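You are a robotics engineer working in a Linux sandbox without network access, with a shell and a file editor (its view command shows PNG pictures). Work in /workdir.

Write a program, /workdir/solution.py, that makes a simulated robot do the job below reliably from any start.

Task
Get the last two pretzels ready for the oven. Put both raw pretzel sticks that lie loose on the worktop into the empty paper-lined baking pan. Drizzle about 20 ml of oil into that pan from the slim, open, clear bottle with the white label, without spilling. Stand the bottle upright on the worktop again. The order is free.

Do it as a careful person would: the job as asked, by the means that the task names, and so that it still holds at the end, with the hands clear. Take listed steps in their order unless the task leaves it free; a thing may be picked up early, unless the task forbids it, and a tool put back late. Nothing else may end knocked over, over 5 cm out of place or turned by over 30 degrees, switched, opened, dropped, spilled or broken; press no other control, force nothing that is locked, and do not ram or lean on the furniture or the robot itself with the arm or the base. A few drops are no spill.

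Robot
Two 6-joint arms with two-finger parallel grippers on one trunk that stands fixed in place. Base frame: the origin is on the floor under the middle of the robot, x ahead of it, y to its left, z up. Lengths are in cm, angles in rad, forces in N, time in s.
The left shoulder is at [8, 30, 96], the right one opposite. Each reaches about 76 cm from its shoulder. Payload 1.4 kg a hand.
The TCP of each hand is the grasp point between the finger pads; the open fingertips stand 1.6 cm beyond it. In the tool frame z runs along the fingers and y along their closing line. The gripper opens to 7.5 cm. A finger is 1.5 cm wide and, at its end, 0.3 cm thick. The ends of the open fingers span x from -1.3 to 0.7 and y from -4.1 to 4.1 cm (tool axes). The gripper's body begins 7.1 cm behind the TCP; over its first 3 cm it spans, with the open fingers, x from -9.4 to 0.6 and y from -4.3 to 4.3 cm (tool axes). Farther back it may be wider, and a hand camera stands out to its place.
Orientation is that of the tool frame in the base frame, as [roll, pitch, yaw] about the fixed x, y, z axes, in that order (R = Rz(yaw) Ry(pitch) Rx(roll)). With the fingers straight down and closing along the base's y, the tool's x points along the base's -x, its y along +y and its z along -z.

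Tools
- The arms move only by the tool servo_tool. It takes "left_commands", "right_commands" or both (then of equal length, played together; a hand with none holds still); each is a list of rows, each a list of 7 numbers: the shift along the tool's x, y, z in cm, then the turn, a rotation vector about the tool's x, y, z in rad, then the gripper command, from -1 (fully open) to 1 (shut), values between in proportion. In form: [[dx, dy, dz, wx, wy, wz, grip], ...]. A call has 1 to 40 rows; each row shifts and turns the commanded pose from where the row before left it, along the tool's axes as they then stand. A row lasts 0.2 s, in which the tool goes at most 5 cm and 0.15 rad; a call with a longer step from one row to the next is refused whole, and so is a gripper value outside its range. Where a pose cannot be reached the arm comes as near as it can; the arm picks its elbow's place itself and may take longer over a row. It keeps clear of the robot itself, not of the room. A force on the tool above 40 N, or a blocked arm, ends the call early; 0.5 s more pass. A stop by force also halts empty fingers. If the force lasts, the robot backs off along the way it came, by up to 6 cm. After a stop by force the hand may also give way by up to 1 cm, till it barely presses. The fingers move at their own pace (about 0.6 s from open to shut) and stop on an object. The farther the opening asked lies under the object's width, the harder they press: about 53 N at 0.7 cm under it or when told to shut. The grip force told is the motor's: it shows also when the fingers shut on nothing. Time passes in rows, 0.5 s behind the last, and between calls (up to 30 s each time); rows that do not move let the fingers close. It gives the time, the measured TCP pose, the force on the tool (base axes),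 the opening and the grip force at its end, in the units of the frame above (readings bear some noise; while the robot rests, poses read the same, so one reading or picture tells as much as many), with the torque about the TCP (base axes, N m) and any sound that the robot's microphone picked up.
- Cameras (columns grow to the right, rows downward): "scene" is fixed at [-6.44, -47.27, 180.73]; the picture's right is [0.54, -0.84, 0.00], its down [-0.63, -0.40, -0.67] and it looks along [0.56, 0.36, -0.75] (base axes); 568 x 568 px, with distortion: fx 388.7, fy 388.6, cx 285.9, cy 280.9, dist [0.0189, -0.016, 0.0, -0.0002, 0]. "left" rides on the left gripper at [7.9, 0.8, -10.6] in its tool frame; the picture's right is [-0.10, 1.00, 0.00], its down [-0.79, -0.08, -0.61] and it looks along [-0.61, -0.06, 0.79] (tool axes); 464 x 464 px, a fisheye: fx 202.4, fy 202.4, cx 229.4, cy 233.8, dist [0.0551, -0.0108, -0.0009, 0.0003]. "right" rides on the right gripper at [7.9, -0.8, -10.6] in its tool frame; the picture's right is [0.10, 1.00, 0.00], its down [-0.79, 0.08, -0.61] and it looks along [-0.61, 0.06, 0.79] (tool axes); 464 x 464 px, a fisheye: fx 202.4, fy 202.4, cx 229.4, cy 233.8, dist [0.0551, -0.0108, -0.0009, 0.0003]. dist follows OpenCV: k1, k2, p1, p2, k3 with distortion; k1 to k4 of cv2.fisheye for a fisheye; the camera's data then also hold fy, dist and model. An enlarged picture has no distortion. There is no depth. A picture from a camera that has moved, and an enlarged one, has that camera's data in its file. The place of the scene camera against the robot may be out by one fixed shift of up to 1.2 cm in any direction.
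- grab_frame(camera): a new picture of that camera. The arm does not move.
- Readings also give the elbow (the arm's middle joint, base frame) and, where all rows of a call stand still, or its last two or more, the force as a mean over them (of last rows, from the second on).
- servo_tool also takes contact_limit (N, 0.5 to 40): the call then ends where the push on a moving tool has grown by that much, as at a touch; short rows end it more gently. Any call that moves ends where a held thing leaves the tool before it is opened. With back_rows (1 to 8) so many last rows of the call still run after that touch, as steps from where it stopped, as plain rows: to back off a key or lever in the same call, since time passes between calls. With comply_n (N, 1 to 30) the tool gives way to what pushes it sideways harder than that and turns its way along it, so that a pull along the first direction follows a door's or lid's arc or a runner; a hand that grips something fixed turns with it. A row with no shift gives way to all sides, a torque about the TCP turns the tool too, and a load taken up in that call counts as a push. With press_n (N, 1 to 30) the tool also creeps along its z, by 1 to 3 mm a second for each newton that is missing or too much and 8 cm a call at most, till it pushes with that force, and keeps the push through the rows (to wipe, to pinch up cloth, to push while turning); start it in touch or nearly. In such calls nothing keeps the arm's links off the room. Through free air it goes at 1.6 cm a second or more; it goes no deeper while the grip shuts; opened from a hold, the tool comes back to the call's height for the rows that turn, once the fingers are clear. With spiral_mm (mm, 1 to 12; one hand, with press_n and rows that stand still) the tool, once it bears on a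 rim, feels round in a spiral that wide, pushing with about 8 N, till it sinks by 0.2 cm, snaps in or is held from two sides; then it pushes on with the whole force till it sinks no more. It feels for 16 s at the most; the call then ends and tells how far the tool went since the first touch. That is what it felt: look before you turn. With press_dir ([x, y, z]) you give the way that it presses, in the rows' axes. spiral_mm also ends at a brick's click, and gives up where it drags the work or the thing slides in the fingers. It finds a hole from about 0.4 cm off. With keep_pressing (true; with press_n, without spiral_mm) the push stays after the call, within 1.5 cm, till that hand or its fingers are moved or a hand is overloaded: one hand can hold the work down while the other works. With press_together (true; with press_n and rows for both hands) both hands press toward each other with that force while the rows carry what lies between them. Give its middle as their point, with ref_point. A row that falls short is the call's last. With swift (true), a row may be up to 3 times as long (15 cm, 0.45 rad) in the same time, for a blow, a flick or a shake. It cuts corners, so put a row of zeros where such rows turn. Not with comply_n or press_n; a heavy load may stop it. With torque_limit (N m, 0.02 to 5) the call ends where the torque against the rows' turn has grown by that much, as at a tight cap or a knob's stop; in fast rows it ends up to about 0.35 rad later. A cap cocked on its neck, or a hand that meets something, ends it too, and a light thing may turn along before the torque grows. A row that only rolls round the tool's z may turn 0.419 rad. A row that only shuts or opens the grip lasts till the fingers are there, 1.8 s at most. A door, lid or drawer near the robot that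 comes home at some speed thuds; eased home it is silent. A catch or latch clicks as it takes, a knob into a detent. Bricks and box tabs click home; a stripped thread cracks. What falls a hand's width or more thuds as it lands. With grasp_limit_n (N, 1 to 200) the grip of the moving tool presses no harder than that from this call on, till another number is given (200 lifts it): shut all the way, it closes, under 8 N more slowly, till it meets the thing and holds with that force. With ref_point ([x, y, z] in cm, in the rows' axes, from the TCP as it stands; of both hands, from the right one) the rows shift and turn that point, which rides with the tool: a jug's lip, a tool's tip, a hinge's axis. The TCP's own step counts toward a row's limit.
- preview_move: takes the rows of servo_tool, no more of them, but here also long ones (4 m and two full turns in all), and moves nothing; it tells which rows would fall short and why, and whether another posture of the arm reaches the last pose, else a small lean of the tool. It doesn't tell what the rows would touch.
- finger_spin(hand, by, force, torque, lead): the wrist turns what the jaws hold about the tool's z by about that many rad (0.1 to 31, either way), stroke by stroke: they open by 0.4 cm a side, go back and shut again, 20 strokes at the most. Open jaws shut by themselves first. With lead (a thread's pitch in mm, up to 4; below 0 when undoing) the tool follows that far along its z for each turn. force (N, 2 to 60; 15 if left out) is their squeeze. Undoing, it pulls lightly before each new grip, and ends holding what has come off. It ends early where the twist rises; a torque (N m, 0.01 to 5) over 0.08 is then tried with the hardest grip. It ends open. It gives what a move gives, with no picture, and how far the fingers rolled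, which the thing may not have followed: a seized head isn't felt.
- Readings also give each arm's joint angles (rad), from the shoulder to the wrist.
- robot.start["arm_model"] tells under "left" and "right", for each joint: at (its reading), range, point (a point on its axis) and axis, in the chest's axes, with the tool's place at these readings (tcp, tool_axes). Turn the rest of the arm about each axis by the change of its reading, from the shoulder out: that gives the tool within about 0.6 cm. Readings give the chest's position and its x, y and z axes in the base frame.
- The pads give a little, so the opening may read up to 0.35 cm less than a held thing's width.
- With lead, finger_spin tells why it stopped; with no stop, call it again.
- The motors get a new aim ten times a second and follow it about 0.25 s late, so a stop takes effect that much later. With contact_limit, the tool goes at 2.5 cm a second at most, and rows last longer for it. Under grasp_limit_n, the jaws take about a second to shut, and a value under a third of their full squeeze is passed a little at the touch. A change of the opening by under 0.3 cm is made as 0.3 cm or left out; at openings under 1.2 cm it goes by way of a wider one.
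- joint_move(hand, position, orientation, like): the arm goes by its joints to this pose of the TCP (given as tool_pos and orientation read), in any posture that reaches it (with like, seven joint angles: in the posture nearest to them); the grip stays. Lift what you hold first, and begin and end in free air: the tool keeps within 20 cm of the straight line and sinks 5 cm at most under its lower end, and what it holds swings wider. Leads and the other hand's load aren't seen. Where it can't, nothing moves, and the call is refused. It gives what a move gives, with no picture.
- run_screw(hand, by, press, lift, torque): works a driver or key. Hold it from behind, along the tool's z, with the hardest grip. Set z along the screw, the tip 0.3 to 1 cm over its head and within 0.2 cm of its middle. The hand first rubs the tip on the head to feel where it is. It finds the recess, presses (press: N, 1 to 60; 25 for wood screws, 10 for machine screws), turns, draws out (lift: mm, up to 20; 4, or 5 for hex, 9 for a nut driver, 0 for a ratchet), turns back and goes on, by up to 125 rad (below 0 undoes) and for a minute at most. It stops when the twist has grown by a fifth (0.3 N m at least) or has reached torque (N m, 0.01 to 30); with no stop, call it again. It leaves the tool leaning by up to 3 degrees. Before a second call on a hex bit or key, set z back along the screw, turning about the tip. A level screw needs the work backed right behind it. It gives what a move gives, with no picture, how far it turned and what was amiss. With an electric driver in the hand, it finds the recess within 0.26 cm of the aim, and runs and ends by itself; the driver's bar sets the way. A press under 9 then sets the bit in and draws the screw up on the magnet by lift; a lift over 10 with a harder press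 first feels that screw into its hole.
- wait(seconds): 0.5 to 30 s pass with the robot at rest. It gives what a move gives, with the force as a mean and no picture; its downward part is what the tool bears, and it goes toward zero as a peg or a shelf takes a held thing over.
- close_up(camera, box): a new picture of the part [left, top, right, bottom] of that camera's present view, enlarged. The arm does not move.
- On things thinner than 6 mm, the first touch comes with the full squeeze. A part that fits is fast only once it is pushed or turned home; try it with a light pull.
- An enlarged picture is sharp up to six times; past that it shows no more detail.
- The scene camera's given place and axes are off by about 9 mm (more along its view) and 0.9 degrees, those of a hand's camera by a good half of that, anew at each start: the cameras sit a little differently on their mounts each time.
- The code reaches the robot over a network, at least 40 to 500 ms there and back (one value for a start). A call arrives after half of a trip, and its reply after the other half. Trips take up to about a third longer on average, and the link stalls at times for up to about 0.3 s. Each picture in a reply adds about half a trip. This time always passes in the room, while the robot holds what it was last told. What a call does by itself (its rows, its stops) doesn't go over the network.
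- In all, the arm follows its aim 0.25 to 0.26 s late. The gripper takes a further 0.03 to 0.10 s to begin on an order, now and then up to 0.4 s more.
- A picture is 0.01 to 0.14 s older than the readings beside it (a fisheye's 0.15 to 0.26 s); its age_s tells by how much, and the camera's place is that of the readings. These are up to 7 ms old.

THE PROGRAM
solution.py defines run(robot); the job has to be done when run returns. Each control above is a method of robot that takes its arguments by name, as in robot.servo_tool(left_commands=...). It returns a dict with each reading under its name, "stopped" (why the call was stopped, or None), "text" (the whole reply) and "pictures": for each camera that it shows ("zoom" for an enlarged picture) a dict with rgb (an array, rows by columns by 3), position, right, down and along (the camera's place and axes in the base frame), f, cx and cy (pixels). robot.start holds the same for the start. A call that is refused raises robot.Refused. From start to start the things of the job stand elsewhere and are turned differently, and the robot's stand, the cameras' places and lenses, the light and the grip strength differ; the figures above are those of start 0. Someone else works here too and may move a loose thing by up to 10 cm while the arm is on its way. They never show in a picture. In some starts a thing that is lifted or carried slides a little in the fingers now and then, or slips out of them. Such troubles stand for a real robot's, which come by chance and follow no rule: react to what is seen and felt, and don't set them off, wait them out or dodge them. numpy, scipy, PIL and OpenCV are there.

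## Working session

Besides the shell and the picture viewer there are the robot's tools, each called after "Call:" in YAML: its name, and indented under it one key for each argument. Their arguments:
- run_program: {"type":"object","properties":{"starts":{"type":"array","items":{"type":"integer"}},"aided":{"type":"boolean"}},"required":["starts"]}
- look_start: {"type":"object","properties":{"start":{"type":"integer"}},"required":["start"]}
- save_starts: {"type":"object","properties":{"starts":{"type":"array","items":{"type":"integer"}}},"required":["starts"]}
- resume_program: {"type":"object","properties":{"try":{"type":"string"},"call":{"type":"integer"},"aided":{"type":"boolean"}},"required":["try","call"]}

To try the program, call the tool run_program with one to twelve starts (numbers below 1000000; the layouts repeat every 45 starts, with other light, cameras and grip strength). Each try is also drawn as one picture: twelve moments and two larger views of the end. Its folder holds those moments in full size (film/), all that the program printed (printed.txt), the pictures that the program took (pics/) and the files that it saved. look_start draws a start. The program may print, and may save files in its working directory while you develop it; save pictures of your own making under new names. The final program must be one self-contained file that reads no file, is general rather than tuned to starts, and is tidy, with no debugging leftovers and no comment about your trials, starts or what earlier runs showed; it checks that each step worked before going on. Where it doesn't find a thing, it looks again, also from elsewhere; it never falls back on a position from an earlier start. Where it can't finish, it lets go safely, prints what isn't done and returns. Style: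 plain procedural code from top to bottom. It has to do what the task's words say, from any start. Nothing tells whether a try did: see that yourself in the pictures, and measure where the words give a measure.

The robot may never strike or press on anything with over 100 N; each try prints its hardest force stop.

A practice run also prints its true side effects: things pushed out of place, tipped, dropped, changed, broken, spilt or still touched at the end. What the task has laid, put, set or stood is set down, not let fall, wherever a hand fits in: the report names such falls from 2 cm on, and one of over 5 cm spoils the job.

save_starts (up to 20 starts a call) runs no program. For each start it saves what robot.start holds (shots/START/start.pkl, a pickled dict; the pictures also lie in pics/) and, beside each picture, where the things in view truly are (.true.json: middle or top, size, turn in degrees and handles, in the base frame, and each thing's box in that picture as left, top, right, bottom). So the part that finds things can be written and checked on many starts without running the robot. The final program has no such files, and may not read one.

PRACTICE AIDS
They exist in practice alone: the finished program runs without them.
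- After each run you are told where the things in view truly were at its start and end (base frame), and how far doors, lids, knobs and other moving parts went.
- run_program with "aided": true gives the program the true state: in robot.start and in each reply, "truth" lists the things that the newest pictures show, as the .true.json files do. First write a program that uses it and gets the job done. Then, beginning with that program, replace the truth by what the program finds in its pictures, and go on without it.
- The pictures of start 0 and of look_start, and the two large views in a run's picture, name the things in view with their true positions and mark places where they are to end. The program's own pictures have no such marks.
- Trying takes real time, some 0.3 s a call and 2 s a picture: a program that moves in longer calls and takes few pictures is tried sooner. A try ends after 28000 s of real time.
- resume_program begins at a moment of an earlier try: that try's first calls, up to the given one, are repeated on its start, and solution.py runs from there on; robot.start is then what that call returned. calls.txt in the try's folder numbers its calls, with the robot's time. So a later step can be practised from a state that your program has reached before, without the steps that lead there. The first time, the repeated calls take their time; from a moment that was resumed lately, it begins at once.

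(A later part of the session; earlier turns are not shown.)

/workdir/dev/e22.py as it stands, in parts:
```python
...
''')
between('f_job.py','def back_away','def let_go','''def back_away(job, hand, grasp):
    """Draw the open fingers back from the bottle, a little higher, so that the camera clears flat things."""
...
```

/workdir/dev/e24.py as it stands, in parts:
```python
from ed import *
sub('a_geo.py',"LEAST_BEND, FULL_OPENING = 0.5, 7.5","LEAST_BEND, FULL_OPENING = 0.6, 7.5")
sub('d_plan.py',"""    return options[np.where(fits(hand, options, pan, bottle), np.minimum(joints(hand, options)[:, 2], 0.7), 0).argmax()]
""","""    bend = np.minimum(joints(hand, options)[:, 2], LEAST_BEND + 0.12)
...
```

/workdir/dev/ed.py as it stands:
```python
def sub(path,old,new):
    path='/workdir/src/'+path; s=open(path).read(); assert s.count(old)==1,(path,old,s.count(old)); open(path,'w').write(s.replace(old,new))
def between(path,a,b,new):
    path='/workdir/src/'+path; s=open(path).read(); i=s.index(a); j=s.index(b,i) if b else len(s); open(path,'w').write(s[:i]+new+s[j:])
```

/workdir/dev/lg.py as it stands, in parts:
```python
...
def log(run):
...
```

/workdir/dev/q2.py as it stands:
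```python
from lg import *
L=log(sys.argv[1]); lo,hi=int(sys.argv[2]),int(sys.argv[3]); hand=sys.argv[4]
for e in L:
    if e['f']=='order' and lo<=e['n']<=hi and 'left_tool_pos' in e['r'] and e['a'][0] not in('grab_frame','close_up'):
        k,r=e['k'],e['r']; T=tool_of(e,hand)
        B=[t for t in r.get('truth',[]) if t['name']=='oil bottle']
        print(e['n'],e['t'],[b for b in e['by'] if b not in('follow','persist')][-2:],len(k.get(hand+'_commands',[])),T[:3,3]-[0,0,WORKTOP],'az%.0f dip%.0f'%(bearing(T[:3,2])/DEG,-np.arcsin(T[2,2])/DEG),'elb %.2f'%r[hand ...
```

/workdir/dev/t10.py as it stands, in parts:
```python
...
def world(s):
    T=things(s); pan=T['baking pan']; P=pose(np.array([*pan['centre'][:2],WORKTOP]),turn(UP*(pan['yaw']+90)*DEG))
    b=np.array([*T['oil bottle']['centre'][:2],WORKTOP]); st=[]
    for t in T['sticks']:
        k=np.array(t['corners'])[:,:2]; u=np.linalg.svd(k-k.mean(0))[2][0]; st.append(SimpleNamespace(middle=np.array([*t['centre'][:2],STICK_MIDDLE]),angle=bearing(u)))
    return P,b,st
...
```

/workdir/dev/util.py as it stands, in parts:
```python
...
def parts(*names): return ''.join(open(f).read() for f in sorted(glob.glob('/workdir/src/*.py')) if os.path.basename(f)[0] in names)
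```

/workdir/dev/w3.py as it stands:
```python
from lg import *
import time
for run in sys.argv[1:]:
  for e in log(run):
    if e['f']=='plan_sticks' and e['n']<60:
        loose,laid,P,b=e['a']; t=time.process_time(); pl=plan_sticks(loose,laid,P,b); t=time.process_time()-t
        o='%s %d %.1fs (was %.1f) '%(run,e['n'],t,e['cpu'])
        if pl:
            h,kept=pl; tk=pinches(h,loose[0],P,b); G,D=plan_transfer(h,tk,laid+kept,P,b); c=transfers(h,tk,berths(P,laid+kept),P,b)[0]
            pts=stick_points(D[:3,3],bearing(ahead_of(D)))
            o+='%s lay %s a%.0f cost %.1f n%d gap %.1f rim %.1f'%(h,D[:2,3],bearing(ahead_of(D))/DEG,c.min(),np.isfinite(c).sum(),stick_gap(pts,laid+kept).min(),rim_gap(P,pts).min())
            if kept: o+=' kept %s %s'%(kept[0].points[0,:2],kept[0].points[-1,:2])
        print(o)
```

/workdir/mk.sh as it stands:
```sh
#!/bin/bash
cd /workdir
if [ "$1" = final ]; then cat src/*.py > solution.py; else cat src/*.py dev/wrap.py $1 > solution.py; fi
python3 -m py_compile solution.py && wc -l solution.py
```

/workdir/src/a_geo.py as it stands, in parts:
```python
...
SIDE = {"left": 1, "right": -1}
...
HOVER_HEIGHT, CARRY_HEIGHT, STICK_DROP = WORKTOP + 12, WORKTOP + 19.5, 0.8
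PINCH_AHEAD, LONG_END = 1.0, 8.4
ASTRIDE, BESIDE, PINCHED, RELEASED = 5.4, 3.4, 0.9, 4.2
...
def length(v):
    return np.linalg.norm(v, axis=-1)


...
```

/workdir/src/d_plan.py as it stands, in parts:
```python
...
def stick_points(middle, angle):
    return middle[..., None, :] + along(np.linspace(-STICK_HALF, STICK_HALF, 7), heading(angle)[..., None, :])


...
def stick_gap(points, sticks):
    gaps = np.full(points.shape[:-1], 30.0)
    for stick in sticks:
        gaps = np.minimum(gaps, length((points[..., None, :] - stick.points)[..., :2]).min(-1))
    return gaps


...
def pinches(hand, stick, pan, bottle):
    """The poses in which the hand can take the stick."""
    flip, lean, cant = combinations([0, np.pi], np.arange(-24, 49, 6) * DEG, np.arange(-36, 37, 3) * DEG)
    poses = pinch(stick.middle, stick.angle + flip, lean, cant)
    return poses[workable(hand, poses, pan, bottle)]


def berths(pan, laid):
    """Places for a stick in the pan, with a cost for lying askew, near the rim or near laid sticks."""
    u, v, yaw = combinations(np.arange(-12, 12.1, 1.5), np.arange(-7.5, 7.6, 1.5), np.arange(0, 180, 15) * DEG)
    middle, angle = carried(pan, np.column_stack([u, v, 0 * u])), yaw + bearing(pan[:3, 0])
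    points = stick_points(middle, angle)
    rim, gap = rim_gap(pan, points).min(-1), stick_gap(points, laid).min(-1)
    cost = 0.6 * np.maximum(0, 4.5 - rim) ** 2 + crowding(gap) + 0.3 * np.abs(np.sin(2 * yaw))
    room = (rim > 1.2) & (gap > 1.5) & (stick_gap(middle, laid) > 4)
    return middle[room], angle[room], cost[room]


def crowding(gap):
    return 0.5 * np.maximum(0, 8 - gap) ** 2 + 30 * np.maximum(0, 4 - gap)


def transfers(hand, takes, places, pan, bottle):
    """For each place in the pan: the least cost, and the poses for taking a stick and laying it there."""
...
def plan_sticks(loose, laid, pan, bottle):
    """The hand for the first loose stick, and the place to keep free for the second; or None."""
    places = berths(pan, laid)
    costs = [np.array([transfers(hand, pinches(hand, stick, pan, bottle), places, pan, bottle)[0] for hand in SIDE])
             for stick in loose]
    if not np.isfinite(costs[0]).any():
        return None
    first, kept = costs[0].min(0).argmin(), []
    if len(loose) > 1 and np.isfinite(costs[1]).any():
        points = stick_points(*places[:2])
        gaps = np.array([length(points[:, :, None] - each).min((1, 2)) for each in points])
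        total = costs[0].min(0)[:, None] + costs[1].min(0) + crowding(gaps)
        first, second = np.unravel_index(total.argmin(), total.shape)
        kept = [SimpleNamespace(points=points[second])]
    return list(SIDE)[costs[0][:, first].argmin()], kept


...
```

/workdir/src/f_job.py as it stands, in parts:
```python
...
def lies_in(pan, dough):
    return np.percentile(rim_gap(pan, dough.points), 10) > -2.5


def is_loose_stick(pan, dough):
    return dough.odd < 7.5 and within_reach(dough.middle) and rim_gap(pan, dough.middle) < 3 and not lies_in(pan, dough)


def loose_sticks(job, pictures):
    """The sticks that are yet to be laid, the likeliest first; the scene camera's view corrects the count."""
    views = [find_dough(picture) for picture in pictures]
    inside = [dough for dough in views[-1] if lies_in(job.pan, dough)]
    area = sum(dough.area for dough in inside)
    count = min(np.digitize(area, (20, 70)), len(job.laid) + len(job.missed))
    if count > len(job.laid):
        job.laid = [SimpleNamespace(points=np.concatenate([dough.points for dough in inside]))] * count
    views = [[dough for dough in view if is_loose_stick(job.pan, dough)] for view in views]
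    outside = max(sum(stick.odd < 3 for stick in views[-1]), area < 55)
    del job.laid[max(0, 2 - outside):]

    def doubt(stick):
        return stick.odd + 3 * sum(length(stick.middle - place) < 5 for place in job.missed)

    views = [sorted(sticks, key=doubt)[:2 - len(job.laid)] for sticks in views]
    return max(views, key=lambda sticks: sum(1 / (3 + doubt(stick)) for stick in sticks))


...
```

```bash
cd /workdir/dev; python3 - <<'E'
from ed import *
sub('d_plan.py','''    room = (rim > 1.2) & (gap > 1.5) & (stick_gap(middle, laid) > 4)
''','''    room = (rim > 1.5) & (stick_gap(middle, laid) > 4)
''')
sub('d_plan.py','''    return 0.5 * np.maximum(0, 8 - gap) ** 2 + 30 * np.maximum(0, 4 - gap)
''','''    return 0.5 * np.maximum(0, 8 - gap) ** 2
''')
E
cat > w5.py <<'E'
import sys; sys.path.insert(0,'/workdir/dev')
from t10 import *
exec(parts('e','f'))
for s in range(int(sys.argv[1]),45,2):
    P,b,st=world(s); places=berths(P,[]); 
    costs=[np.array([transfers(h,pinches(h,k,P,b),places,P,b)[0] for h in SIDE]) for k in st]
    points=stick_points(*places[:2]); gaps=np.array([length(points[:,:,None]-each).min((1,2)) for each in points])
    o=[]
    for m in (0,2,4):
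        tot=costs[0].min(0)[:,None]+costs[1].min(0)+crowding(gaps-m); i,j=np.unravel_index(tot.argmin(),tot.shape)
        o.append('%s%.1f %s%.1f g%.0f'%('lr'[costs[0][:,i].argmin()],costs[0][:,i].min(),'lr'[costs[1][:,j].argmin()],costs[1][:,j].min(),gaps[i,j]))
    print(s,'n',[int(np.isfinite(c).sum()) for k in costs for c in k],' | '.join(o),flush=True)
E
(python3 w5.py 0 > /tmp/a0 2>&1 & python3 w5.py 1 > /tmp/a1 2>&1; wait); cat /tmp/a0 /tmp/a1 | sort -n | cut -c1-140
```

```text
0 n [2, 1102, 2, 1102] r1.6 r4.2 g9 | r1.7 r4.2 g11 | r1.6 r4.3 g13
1 n [1070, 881, 1070, 0] l0.9 l0.8 g9 | l0.6 l1.2 g11 | l0.6 l1.3 g13
2 n [1015, 1102, 1015, 0] l0.5 l1.2 g8 | l0.5 l1.2 g10 | l0.7 l1.2 g11
3 n [99, 1070, 99, 1070] r1.4 l2.1 g8 | r1.6 l2.1 g9 | r1.3 l3.2 g12
4 n [1068, 1079, 1068, 0] l0.4 l0.8 g8 | l0.4 l1.1 g11 | l0.5 l1.2 g12
5 n [0, 914, 0, 914] r1.7 r4.1 g9 | r1.6 r4.3 g10 | r1.7 r4.2 g12
6 n [102, 707, 102, 0] r4.4 l3.5 g8 | r4.4 l3.5 g12 | r4.4 l3.5 g12
7 n [0, 997, 0, 997] r1.3 r3.4 g9 | r1.5 r3.3 g10 | r1.5 r3.3 g12
8 n [0, 1102, 0, 1102] r0.3 r1.0 g8 | r0.3 r1.2 g10 | r0.3 r1.2 g13
9 n [641, 1018, 641, 0] l1.2 l1.2 g8 | l1.2 l1.7 g10 | l2.2 l1.8 g12
10 n [278, 1029, 278, 1029] r2.7 l1.9 g8 | r2.7 l2.3 g10 | r2.6 l2.4 g12
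11 n [1057, 1094, 1057, 0] l0.4 l0.7 g8 | l0.4 l1.1 g11 | l0.4 l1.3 g12
12 n [492, 966, 492, 0] l1.2 l2.6 g9 | l1.2 l3.1 g11 | l1.2 l3.1 g11
13 n [933, 1050, 933, 0] l0.7 l1.3 g10 | l0.7 l1.3 g10 | l0.7 l1.4 g11
14 n [0, 1037, 0, 1037] r1.3 r3.6 g9 | r1.3 r3.6 g10 | r1.3 r3.7 g12
15 n [1068, 1037, 1068, 0] l0.9 l0.8 g9 | l0.6 l1.2 g11 | l0.6 l1.3 g13
16 n [933, 1036, 933, 0] l0.7 l1.3 g10 | l0.7 l1.3 g10 | l0.7 l1.4 g11
17 n [485, 1102, 485, 1102] r1.7 l1.1 g8 | r1.7 l1.5 g10 | r1.5 l2.1 g11
18 n [0, 914, 0, 914] r1.7 r4.1 g9 | r1.6 r4.3 g10 | r1.7 r4.2 g12
19 n [1043, 0, 1043, 0] l0.4 l1.0 g9 | l0.4 l1.2 g10 | l0.4 l1.4 g12
20 n [956, 1101, 956, 0] l0.8 l1.3 g11 | l0.8 l1.3 g11 | l0.8 l1.5 g13
21 n [253, 1102, 253, 1102] r1.4 l2.0 g9 | r1.6 l2.0 g10 | r1.7 l2.0 g11
22 n [979, 1072, 979, 0] l0.8 l1.2 g8 | l0.8 l1.3 g11 | l0.8 l1.3 g12
23 n [107, 1090, 107, 1090] r1.1 l2.3 g8 | r1.3 l2.3 g10 | r1.1 l2.9 g12
24 n [281, 1102, 281, 1102] r1.3 l1.3 g8 | r1.6 l1.3 g10 | r1.6 l1.9 g11
25 n [933, 1050, 933, 0] l0.7 l1.3 g10 | l0.7 l1.3 g10 | l0.7 l1.4 g11
26 n [99, 977, 99, 977] r1.4 l2.1 g8 | r1.6 l2.1 g9 | r1.3 l3.2 g12
27 n [0, 914, 0, 914] r1.7 r4.1 g9 | r1.6 r4.3 g10 | r1.7 r4.2 g12
28 n [1095, 1100, 1095, 0] l0.7 l0.6 g9 | l0.5 l0.8 g10 | l0.5 l1.1 g12
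29 n [102, 768, 102, 0] r4.4 l3.5 g8 | r4.4 l3.5 g12 | r4.4 l3.5 g12
30 n [9, 1096, 9, 1096] r1.3 r4.3 g11 | r1.3 r4.3 g11 | r1.3 r4.3 g12
31 n [989, 1097, 989, 0] l0.4 l1.1 g9 | l0.4 l1.2 g10 | l0.4 l1.3 g11
32 n [281, 1102, 281, 1102] r1.2 l1.8 g9 | r1.5 l1.8 g10 | r1.8 l1.8 g11
33 n [654, 1099, 654, 0] l1.3 l1.4 g8 | l1.3 l1.7 g10 | l1.1 l3.0 g13
34 n [524, 1064, 524, 0] l1.1 l2.2 g9 | l1.5 l2.2 g9 | l2.7 l2.0 g12
35 n [933, 868, 933, 0] l0.7 l1.3 g10 | l0.7 l1.3 g10 | l0.7 l1.4 g11
36 n [508, 1102, 508, 1102] l1.0 l2.0 g9 | l1.4 l2.0 g9 | l1.2 l3.1 g12
37 n [236, 1095, 236, 1095] r1.4 l1.4 g8 | r1.6 l1.4 g10 | r1.6 l2.0 g11
38 n [1075, 1096, 1075, 0] l0.6 l1.0 g9 | l0.6 l1.2 g11 | l0.6 l1.2 g13
39 n [31, 1040, 31, 1040] r2.0 l5.6 g8 | r2.0 r5.7 g11 | r2.1 r5.7 g12
40 n [1073, 1026, 1073, 0] l0.4 l1.1 g9 | l0.4 l1.1 g10 | l0.4 l1.3 g13
41 n [933, 1050, 933, 0] l0.7 l1.3 g10 | l0.7 l1.3 g10 | l0.7 l1.4 g11
42 n [0, 1044, 0, 1044] r0.9 r2.4 g9 | r1.0 r2.4 g11 | r1.0 r2.4 g12
43 n [75, 1102, 75, 1102] r0.9 r2.4 g8 | r0.9 r2.4 g10 | r1.1 r2.3 g12
44 n [933, 1044, 933, 0] l0.7 l1.3 g10 | l0.7 l1.3 g10 | l0.7 l1.4 g11
```

```bash
cd /workdir/dev; python3 - <<'E'
from ed import *
sub('d_plan.py','''costs[1].min(0) + crowding(gaps)
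''','''costs[1].min(0) + crowding(gaps - LAY_SCATTER)
''')
sub('a_geo.py','PINCH_AHEAD, LONG_END = 1.0, 8.4','PINCH_AHEAD, LONG_END, LAY_SCATTER = 1.0, 8.4, 3.0')
sub('f_job.py','''    views = [[dough for dough in view if is_loose_stick(job.pan, dough)] for view in views]
    outside = max(sum(stick.odd < 3 for stick in views[-1]), area < 55)
''','''    both_in = area > 55 or any(sum(lies_in(job.pan, dough) and dough.odd < 6 for dough in view) > 1 for view in views)
    views = [[dough for dough in view if is_loose_stick(job.pan, dough)] for view in views]
    outside = max(sum(stick.odd < 3 for stick in views[-1]), not both_in)
''')
E
python3 w3.py 031_start141 031_start164 031_start174 2>&1 | cut -c1-200; cat > w6.py <<'E'
from lg import *
import copy
bad=tot=0
for run in sorted(os.path.basename(r) for p in sys.argv[1:] for r in glob.glob('/workdir/runs/'+p)):
    L=log(run); views=[]
    for i,e in enumerate(L):
        if e['f']=='loose_sticks':
            views=[x for x in L[:i] if x['f']=='find_dough'][-3:]; P=e['a'][0].pan
            T={tuple(np.round(t['centre'],0)):t for v in views for t in v['truth'] if t['name']=='pretzel stick'}
            pans=[t for x in L for t in x['truth'] if t['name']=='baking pan']
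            n_out=sum(length(np.array(t['centre'])[:2]-pans[0]['centre'][:2])>21 for t in T.values())
            area=sum(d.area for d in views[-1]['r'] if lies_in(P,d))
            hands=[sum(lies_in(P,d) and d.odd<6 for d in v['r']) for v in views]
            both=area>55 or max(hands)>1; tot+=1
            if both!=(n_out==0): print(run,e['n'],'out',n_out,'area %.0f'%area,hands)
print(tot)
E
python3 w6.py '031*' '030*' '022*' | head -30
```

```text
031_start141 8 3.9s (was 3.2) right lay [ 60.1 -17.4] a17 cost 4.2 n549 gap 10.0 rim 5.7 kept [49.7 -6. ] [65.3 -5.4]
031_start141 38 0.4s (was 0.2) left lay [60.4 -4.9] a2 cost 27.3 n6 gap 2.0 rim 3.7
031_start141 45 0.4s (was 0.2) left lay [60.5 -4.5] a4 cost 26.2 n8 gap 2.2 rim 3.7
031_start141 52 0.6s (was 0.2) left lay [60.6 -5.1] a3 cost 27.4 n5 gap 1.8 rim 3.7
031_start141 59 0.5s (was 0.2) right lay [ 67.9 -13.4] a48 cost 4.3 n270 gap 6.2 rim 5.4
031_start164 8 4.1s (was 3.9) right lay [ 62.2 -16.7] a17 cost 1.8 n562 gap 7.8 rim 5.7 kept [62.8 -8.4] [47.6 -5. ]
031_start164 41 0.5s (was 0.2) left lay [55.7 -5.4] a-11 cost 3.5 n149 gap 8.6 rim 3.6
031_start174 8 3.9s (was 3.9) right lay [ 60.8 -22.4] a17 cost 6.5 n813 gap 8.9 rim 9.1 kept [ 53.1 -15.5] [ 68.  -10.9]
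031_start174 39 0.3s (was 0.2) right lay [ 62.1 -14. ] a19 cost 2.3 n395 gap 8.1 rim 4.6
022_start93 39 out 1 area 59 [np.int64(1), np.int64(0), np.int64(1)]
022_start98 42 out 1 area 56 [np.int64(1), np.int64(1), np.int64(1)]
030_start120 37 out 1 area 66 [np.int64(1), np.int64(0), np.int64(1)]
030_start77 37 out 1 area 87 [np.int64(1), np.int64(1), np.int64(0)]
031_start140 37 out 1 area 68 [np.int64(1), np.int64(0), np.int64(1)]
031_start162 90 out 0 area 41 [np.int64(1), np.int64(0), np.int64(1)]
031_start164 38 out 1 area 55 [np.int64(1), np.int64(0), np.int64(1)]
031_start174 36 out 1 area 55 [np.int64(1), np.int64(0), np.int64(1)]
136
```

```bash
cd /workdir/dev; python3 q2.py 031_start162 136 240 right 2>&1 | grep -v -E "close_in|back_away|travel" | cut -c1-190 | head -40; python3 w1.py '031_start16[24]' 2>&1 | cut -c1-200 | head -20
```

```text
141 193.4 ['take_bottle', 'set_opening'] 6 [ 65.2 -48.    7.9] az-6 dip19 elb 1.48 o6.25 f29 [-2.2, 1.6, 0.7] ([65.3, -48.2, 102.2], 0) 
144 195.4 ['carry_bottle', 'glide'] 3 [ 65.2 -47.9  10.9] az-6 dip22 elb 1.32 o6.14 f23 [-6.2, 2.7, -0.9] ([64.6, -48.1, 102.4], 3) 
146 199.5 ['carry_bottle', 'glide'] 4 [ 65.2 -47.9  17.5] az-6 dip19 elb 1.12 o6.14 f29 [-1.7, -0.6, -5.0] ([64.6, -48.0, 109.1], 3) 
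148 203.2 ['carry_bottle', 'glide'] 2 [ 65.3 -47.9  15.3] az-6 dip19 elb 1.23 o6.14 f29 [6.8, -2.8, 1.1] ([64.7, -48.1, 106.8], 3) 
150 207.4 ['carry_bottle', 'glide'] 2 [ 65.3 -47.9  13.5] az-6 dip19 elb 1.31 o6.14 f30 [9.3, -4.4, 0.9] ([64.8, -48.1, 105.0], 3) 
152 215.2 ['stand_bottle', 'touch_down'] 22 [ 65.7 -48.2  10.8] az-6 dip15 elb 1.46 o6.14 f29 [-1.1, -0.4, 2.6] ([65.2, -48.2, 102.4], 6) 
153 216.2 ['let_go', 'set_opening'] 1 [ 65.7 -48.2  10.6] az-6 dip15 elb 1.47 o7.47 f0 [0.0, 0.3, 2.7] ([66.4, -48.2, 102.1], 0) 
180 253.0 ['take_bottle', 'set_opening'] 6 [ 66.5 -48.    7.8] az-6 dip20 elb 1.39 o6.14 f28 [-2.2, 0.3, 0.7] ([66.3, -48.2, 102.2], 0) 
183 255.3 ['carry_bottle', 'glide'] 3 [ 66.4 -47.9  10.9] az-6 dip22 elb 1.24 o6.03 f22 [-0.8, 0.4, -3.0] ([65.7, -48.0, 102.2], 2) 
185 259.3 ['carry_bottle', 'glide'] 4 [ 66.4 -47.9  17.6] az-6 dip20 elb 1.00 o6.03 f30 [-1.2, -0.3, -3.2] ([65.6, -48.0, 109.0], 2) 
187 262.7 ['carry_bottle', 'glide'] 2 [ 66.5 -48.   14.9] az-6 dip20 elb 1.13 o6.03 f29 [0.0, 0.3, -1.7] ([65.7, -48.0, 106.2], 2) 
189 265.9 ['carry_bottle', 'glide'] 1 [ 66.6 -48.   13.2] az-6 dip19 elb 1.22 o6.03 f29 [8.9, -4.6, 2.7] ([65.9, -48.0, 104.5], 3) 
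191 273.4 ['stand_bottle', 'touch_down'] 22 [ 67.  -48.1  10.9] az-7 dip15 elb 1.38 o6.03 f30 [-1.3, 1.2, 2.0] ([66.3, -48.2, 102.4], 6) 
192 274.4 ['let_go', 'set_opening'] 1 [ 67.  -48.1  10.9] az-7 dip15 elb 1.38 o7.51 f0 [0.6, 0.0, 1.4] ([67.5, -48.3, 102.1], 0) 
219 311.8 ['take_bottle', 'set_opening'] 6 [ 67.6 -48.1   7.8] az-6 dip20 elb 1.30 o5.96 f26 [-5.0, 1.9, 1.0] ([67.5, -48.3, 102.2], 0) 
222 313.9 ['carry_bottle', 'glide'] 3 [ 67.5 -48.   11.3] az-6 dip23 elb 1.12 o5.96 f27 [-5.1, 2.2, -4.9] ([67.4, -48.2, 105.6], 3) 
224 316.2 ['carry_bottle', 'glide'] 8 [ 63.1 -34.3  12.6] az-6 dip21 elb 1.58 o5.96 f27 [1.9, -0.3, -1.1] ([63.0, -34.4, 107.0], 2) 
227 317.4 ['use_bottle', 'tilt_bottle'] 1 [ 62.9 -34.3  13.1] az-6 dip20 elb 1.59 o5.96 f27 [8.3, -1.9, 1.1] ([62.8, -34.4, 107.5], 1) 
228 319.6 ['carry_bottle', 'glide'] 8 [ 67.3 -48.   14.5] az-7 dip19 elb 1.14 o5.96 f27 [-7.9, 2.9, -3.3] ([67.1, -48.0, 108.8], 2) 
230 320.9 ['carry_bottle', 'glide'] 3 [ 67.8 -48.2  10.7] az-6 dip20 elb 1.19 o5.96 f27 [0.4, 0.0, 0.6] ([67.7, -48.2, 105.1], 0) 
232 322.0 ['carry_bottle', 'glide'] 2 [ 67.7 -48.2   8.5] az-6 dip20 elb 1.28 o5.96 f27 [1.8, -1.5, 0.2] ([67.6, -48.1, 102.8], 0) 
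234 327.1 ['stand_bottle', 'touch_down'] 22 [ 68.3 -48.4   7.8] az-6 dip17 elb 1.34 o5.96 f26 [-1.3, 0.3, 2.8] ([68.0, -48.2, 102.3], 4) 
235 328.3 ['let_go', 'set_opening'] 1 [ 68.3 -48.3   7.9] az-6 dip16 elb 1.34 o7.47 f0 [0.6, -0.5, 0.6] ([68.6, -48.5, 102.1], 0) 
031_start162 145 old None new [-0.55 -2.5  -0.05 -0.12] 0.67 0.3:0.32 0.2:0.31 -0.1:0.32 -2.5:0.67 -2.5:0.67 -2.8:0.61 -4.3:0.10 9.0s
031_start162 147 old None new [-0.58 -2.48 -0.05 -0.12] 0.66 0.2:0.32 0.2:0.32 -1.7:0.42 -2.5:0.66 -2.5:0.66 -2.5:0.66 -3.9:0.03 8.3s
031_start162 149 old None new [-0.57 -2.48 -0.05 -0.12] 0.66 0.2:0.31 -0.1:0.27 -2.5:0.66 -2.5:0.66 -2.5:0.66 -2.7:0.62 -5.3:-0.00 8.2s
031_start162 151 old None new [-0.57 -2.48 -0.05 -0.12] 0.66 0.3:0.32 0.2:0.31 -1.7:0.42 -2.5:0.66 -2.5:0.66 -2.5:0.66 -4.3:0.01 8.4s
031_start162 184 old None new [-0.46 -2.71 -0.06 -0.19] 0.71 -0.2:0.38 -0.2:0.39 0.5:0.25 -2.0:0.48 -2.7:0.71 -2.7:0.71 -4.7:0.15 8.8s
031_start162 186 old None new [-0.45 -2.72 -0.06 -0.19] 0.72 -0.1:0.36 -0.3:0.32 -0.4:0.27 -2.7:0.72 -2.7:0.72 -2.7:0.72 -4.1:0.04 9.2s
031_start162 188 old None new [-0.45 -2.72 -0.06 -0.19] 0.73 -0.2:0.39 -0.2:0.38 -1.1:0.43 -2.7:0.73 -2.7:0.73 -2.7:0.73 -5.7:-0.02 8.2s
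031_start162 190 old None new [-0.45 -2.71 -0.06 -0.19] 0.73 -0.2:0.38 -0.4:0.31 -0.2:0.39 -2.7:0.73 -2.7:0.73 -2.7:0.73 -5.2:-0.01 7.9s
031_start164 97 old None new [-0.01 -4.05 -0.    0.13] 0.79 -0.3:0.20 -0.1:0.12 -0.1:0.20 -4.0:0.78 -4.1:0.79 -4.1:0.78 -4.2:0.77 7.9s
031_start164 99 old None new [ 0.03 -4.1   0.01  0.12] 0.79 -0.3:0.20 -0.4:0.19 -0.3:0.18 -3.1:0.57 -4.0:0.78 -4.1:0.79 -4.2:0.77 7.9s
031_start164 101 old None new [ 0.02 -4.09  0.01  0.12] 0.79 -0.3:0.20 -0.3:0.16 -0.2:0.16 -3.1:0.57 -4.0:0.78 -4.1:0.79 -4.2:0.77 8.3s
031_start164 103 old None new [-0.06 -3.99 -0.01  0.13] 0.78 -0.3:0.20 -0.4:0.19 -0.2:0.26 -3.9:0.77 -4.0:0.78 -4.1:0.78 -4.2:0.76 8.3s
031_start164 146 old [-0.04  0.   -0.02] new [-0.09 -0.02 -0.01  0.07] 0.98 -0.0:0.98 -0.0:0.98 -0.0:0.97 -0.0:0.97 -2.4:0.07 -3.1:0.01 -4.7:0.00 8.2s
```

```bash
cd /workdir; ./mk.sh final; python3 dev/unused.py; ./mk.sh
```

```text
1606 solution.py
unused top ['run']
dups []
long []
1638 solution.py
```

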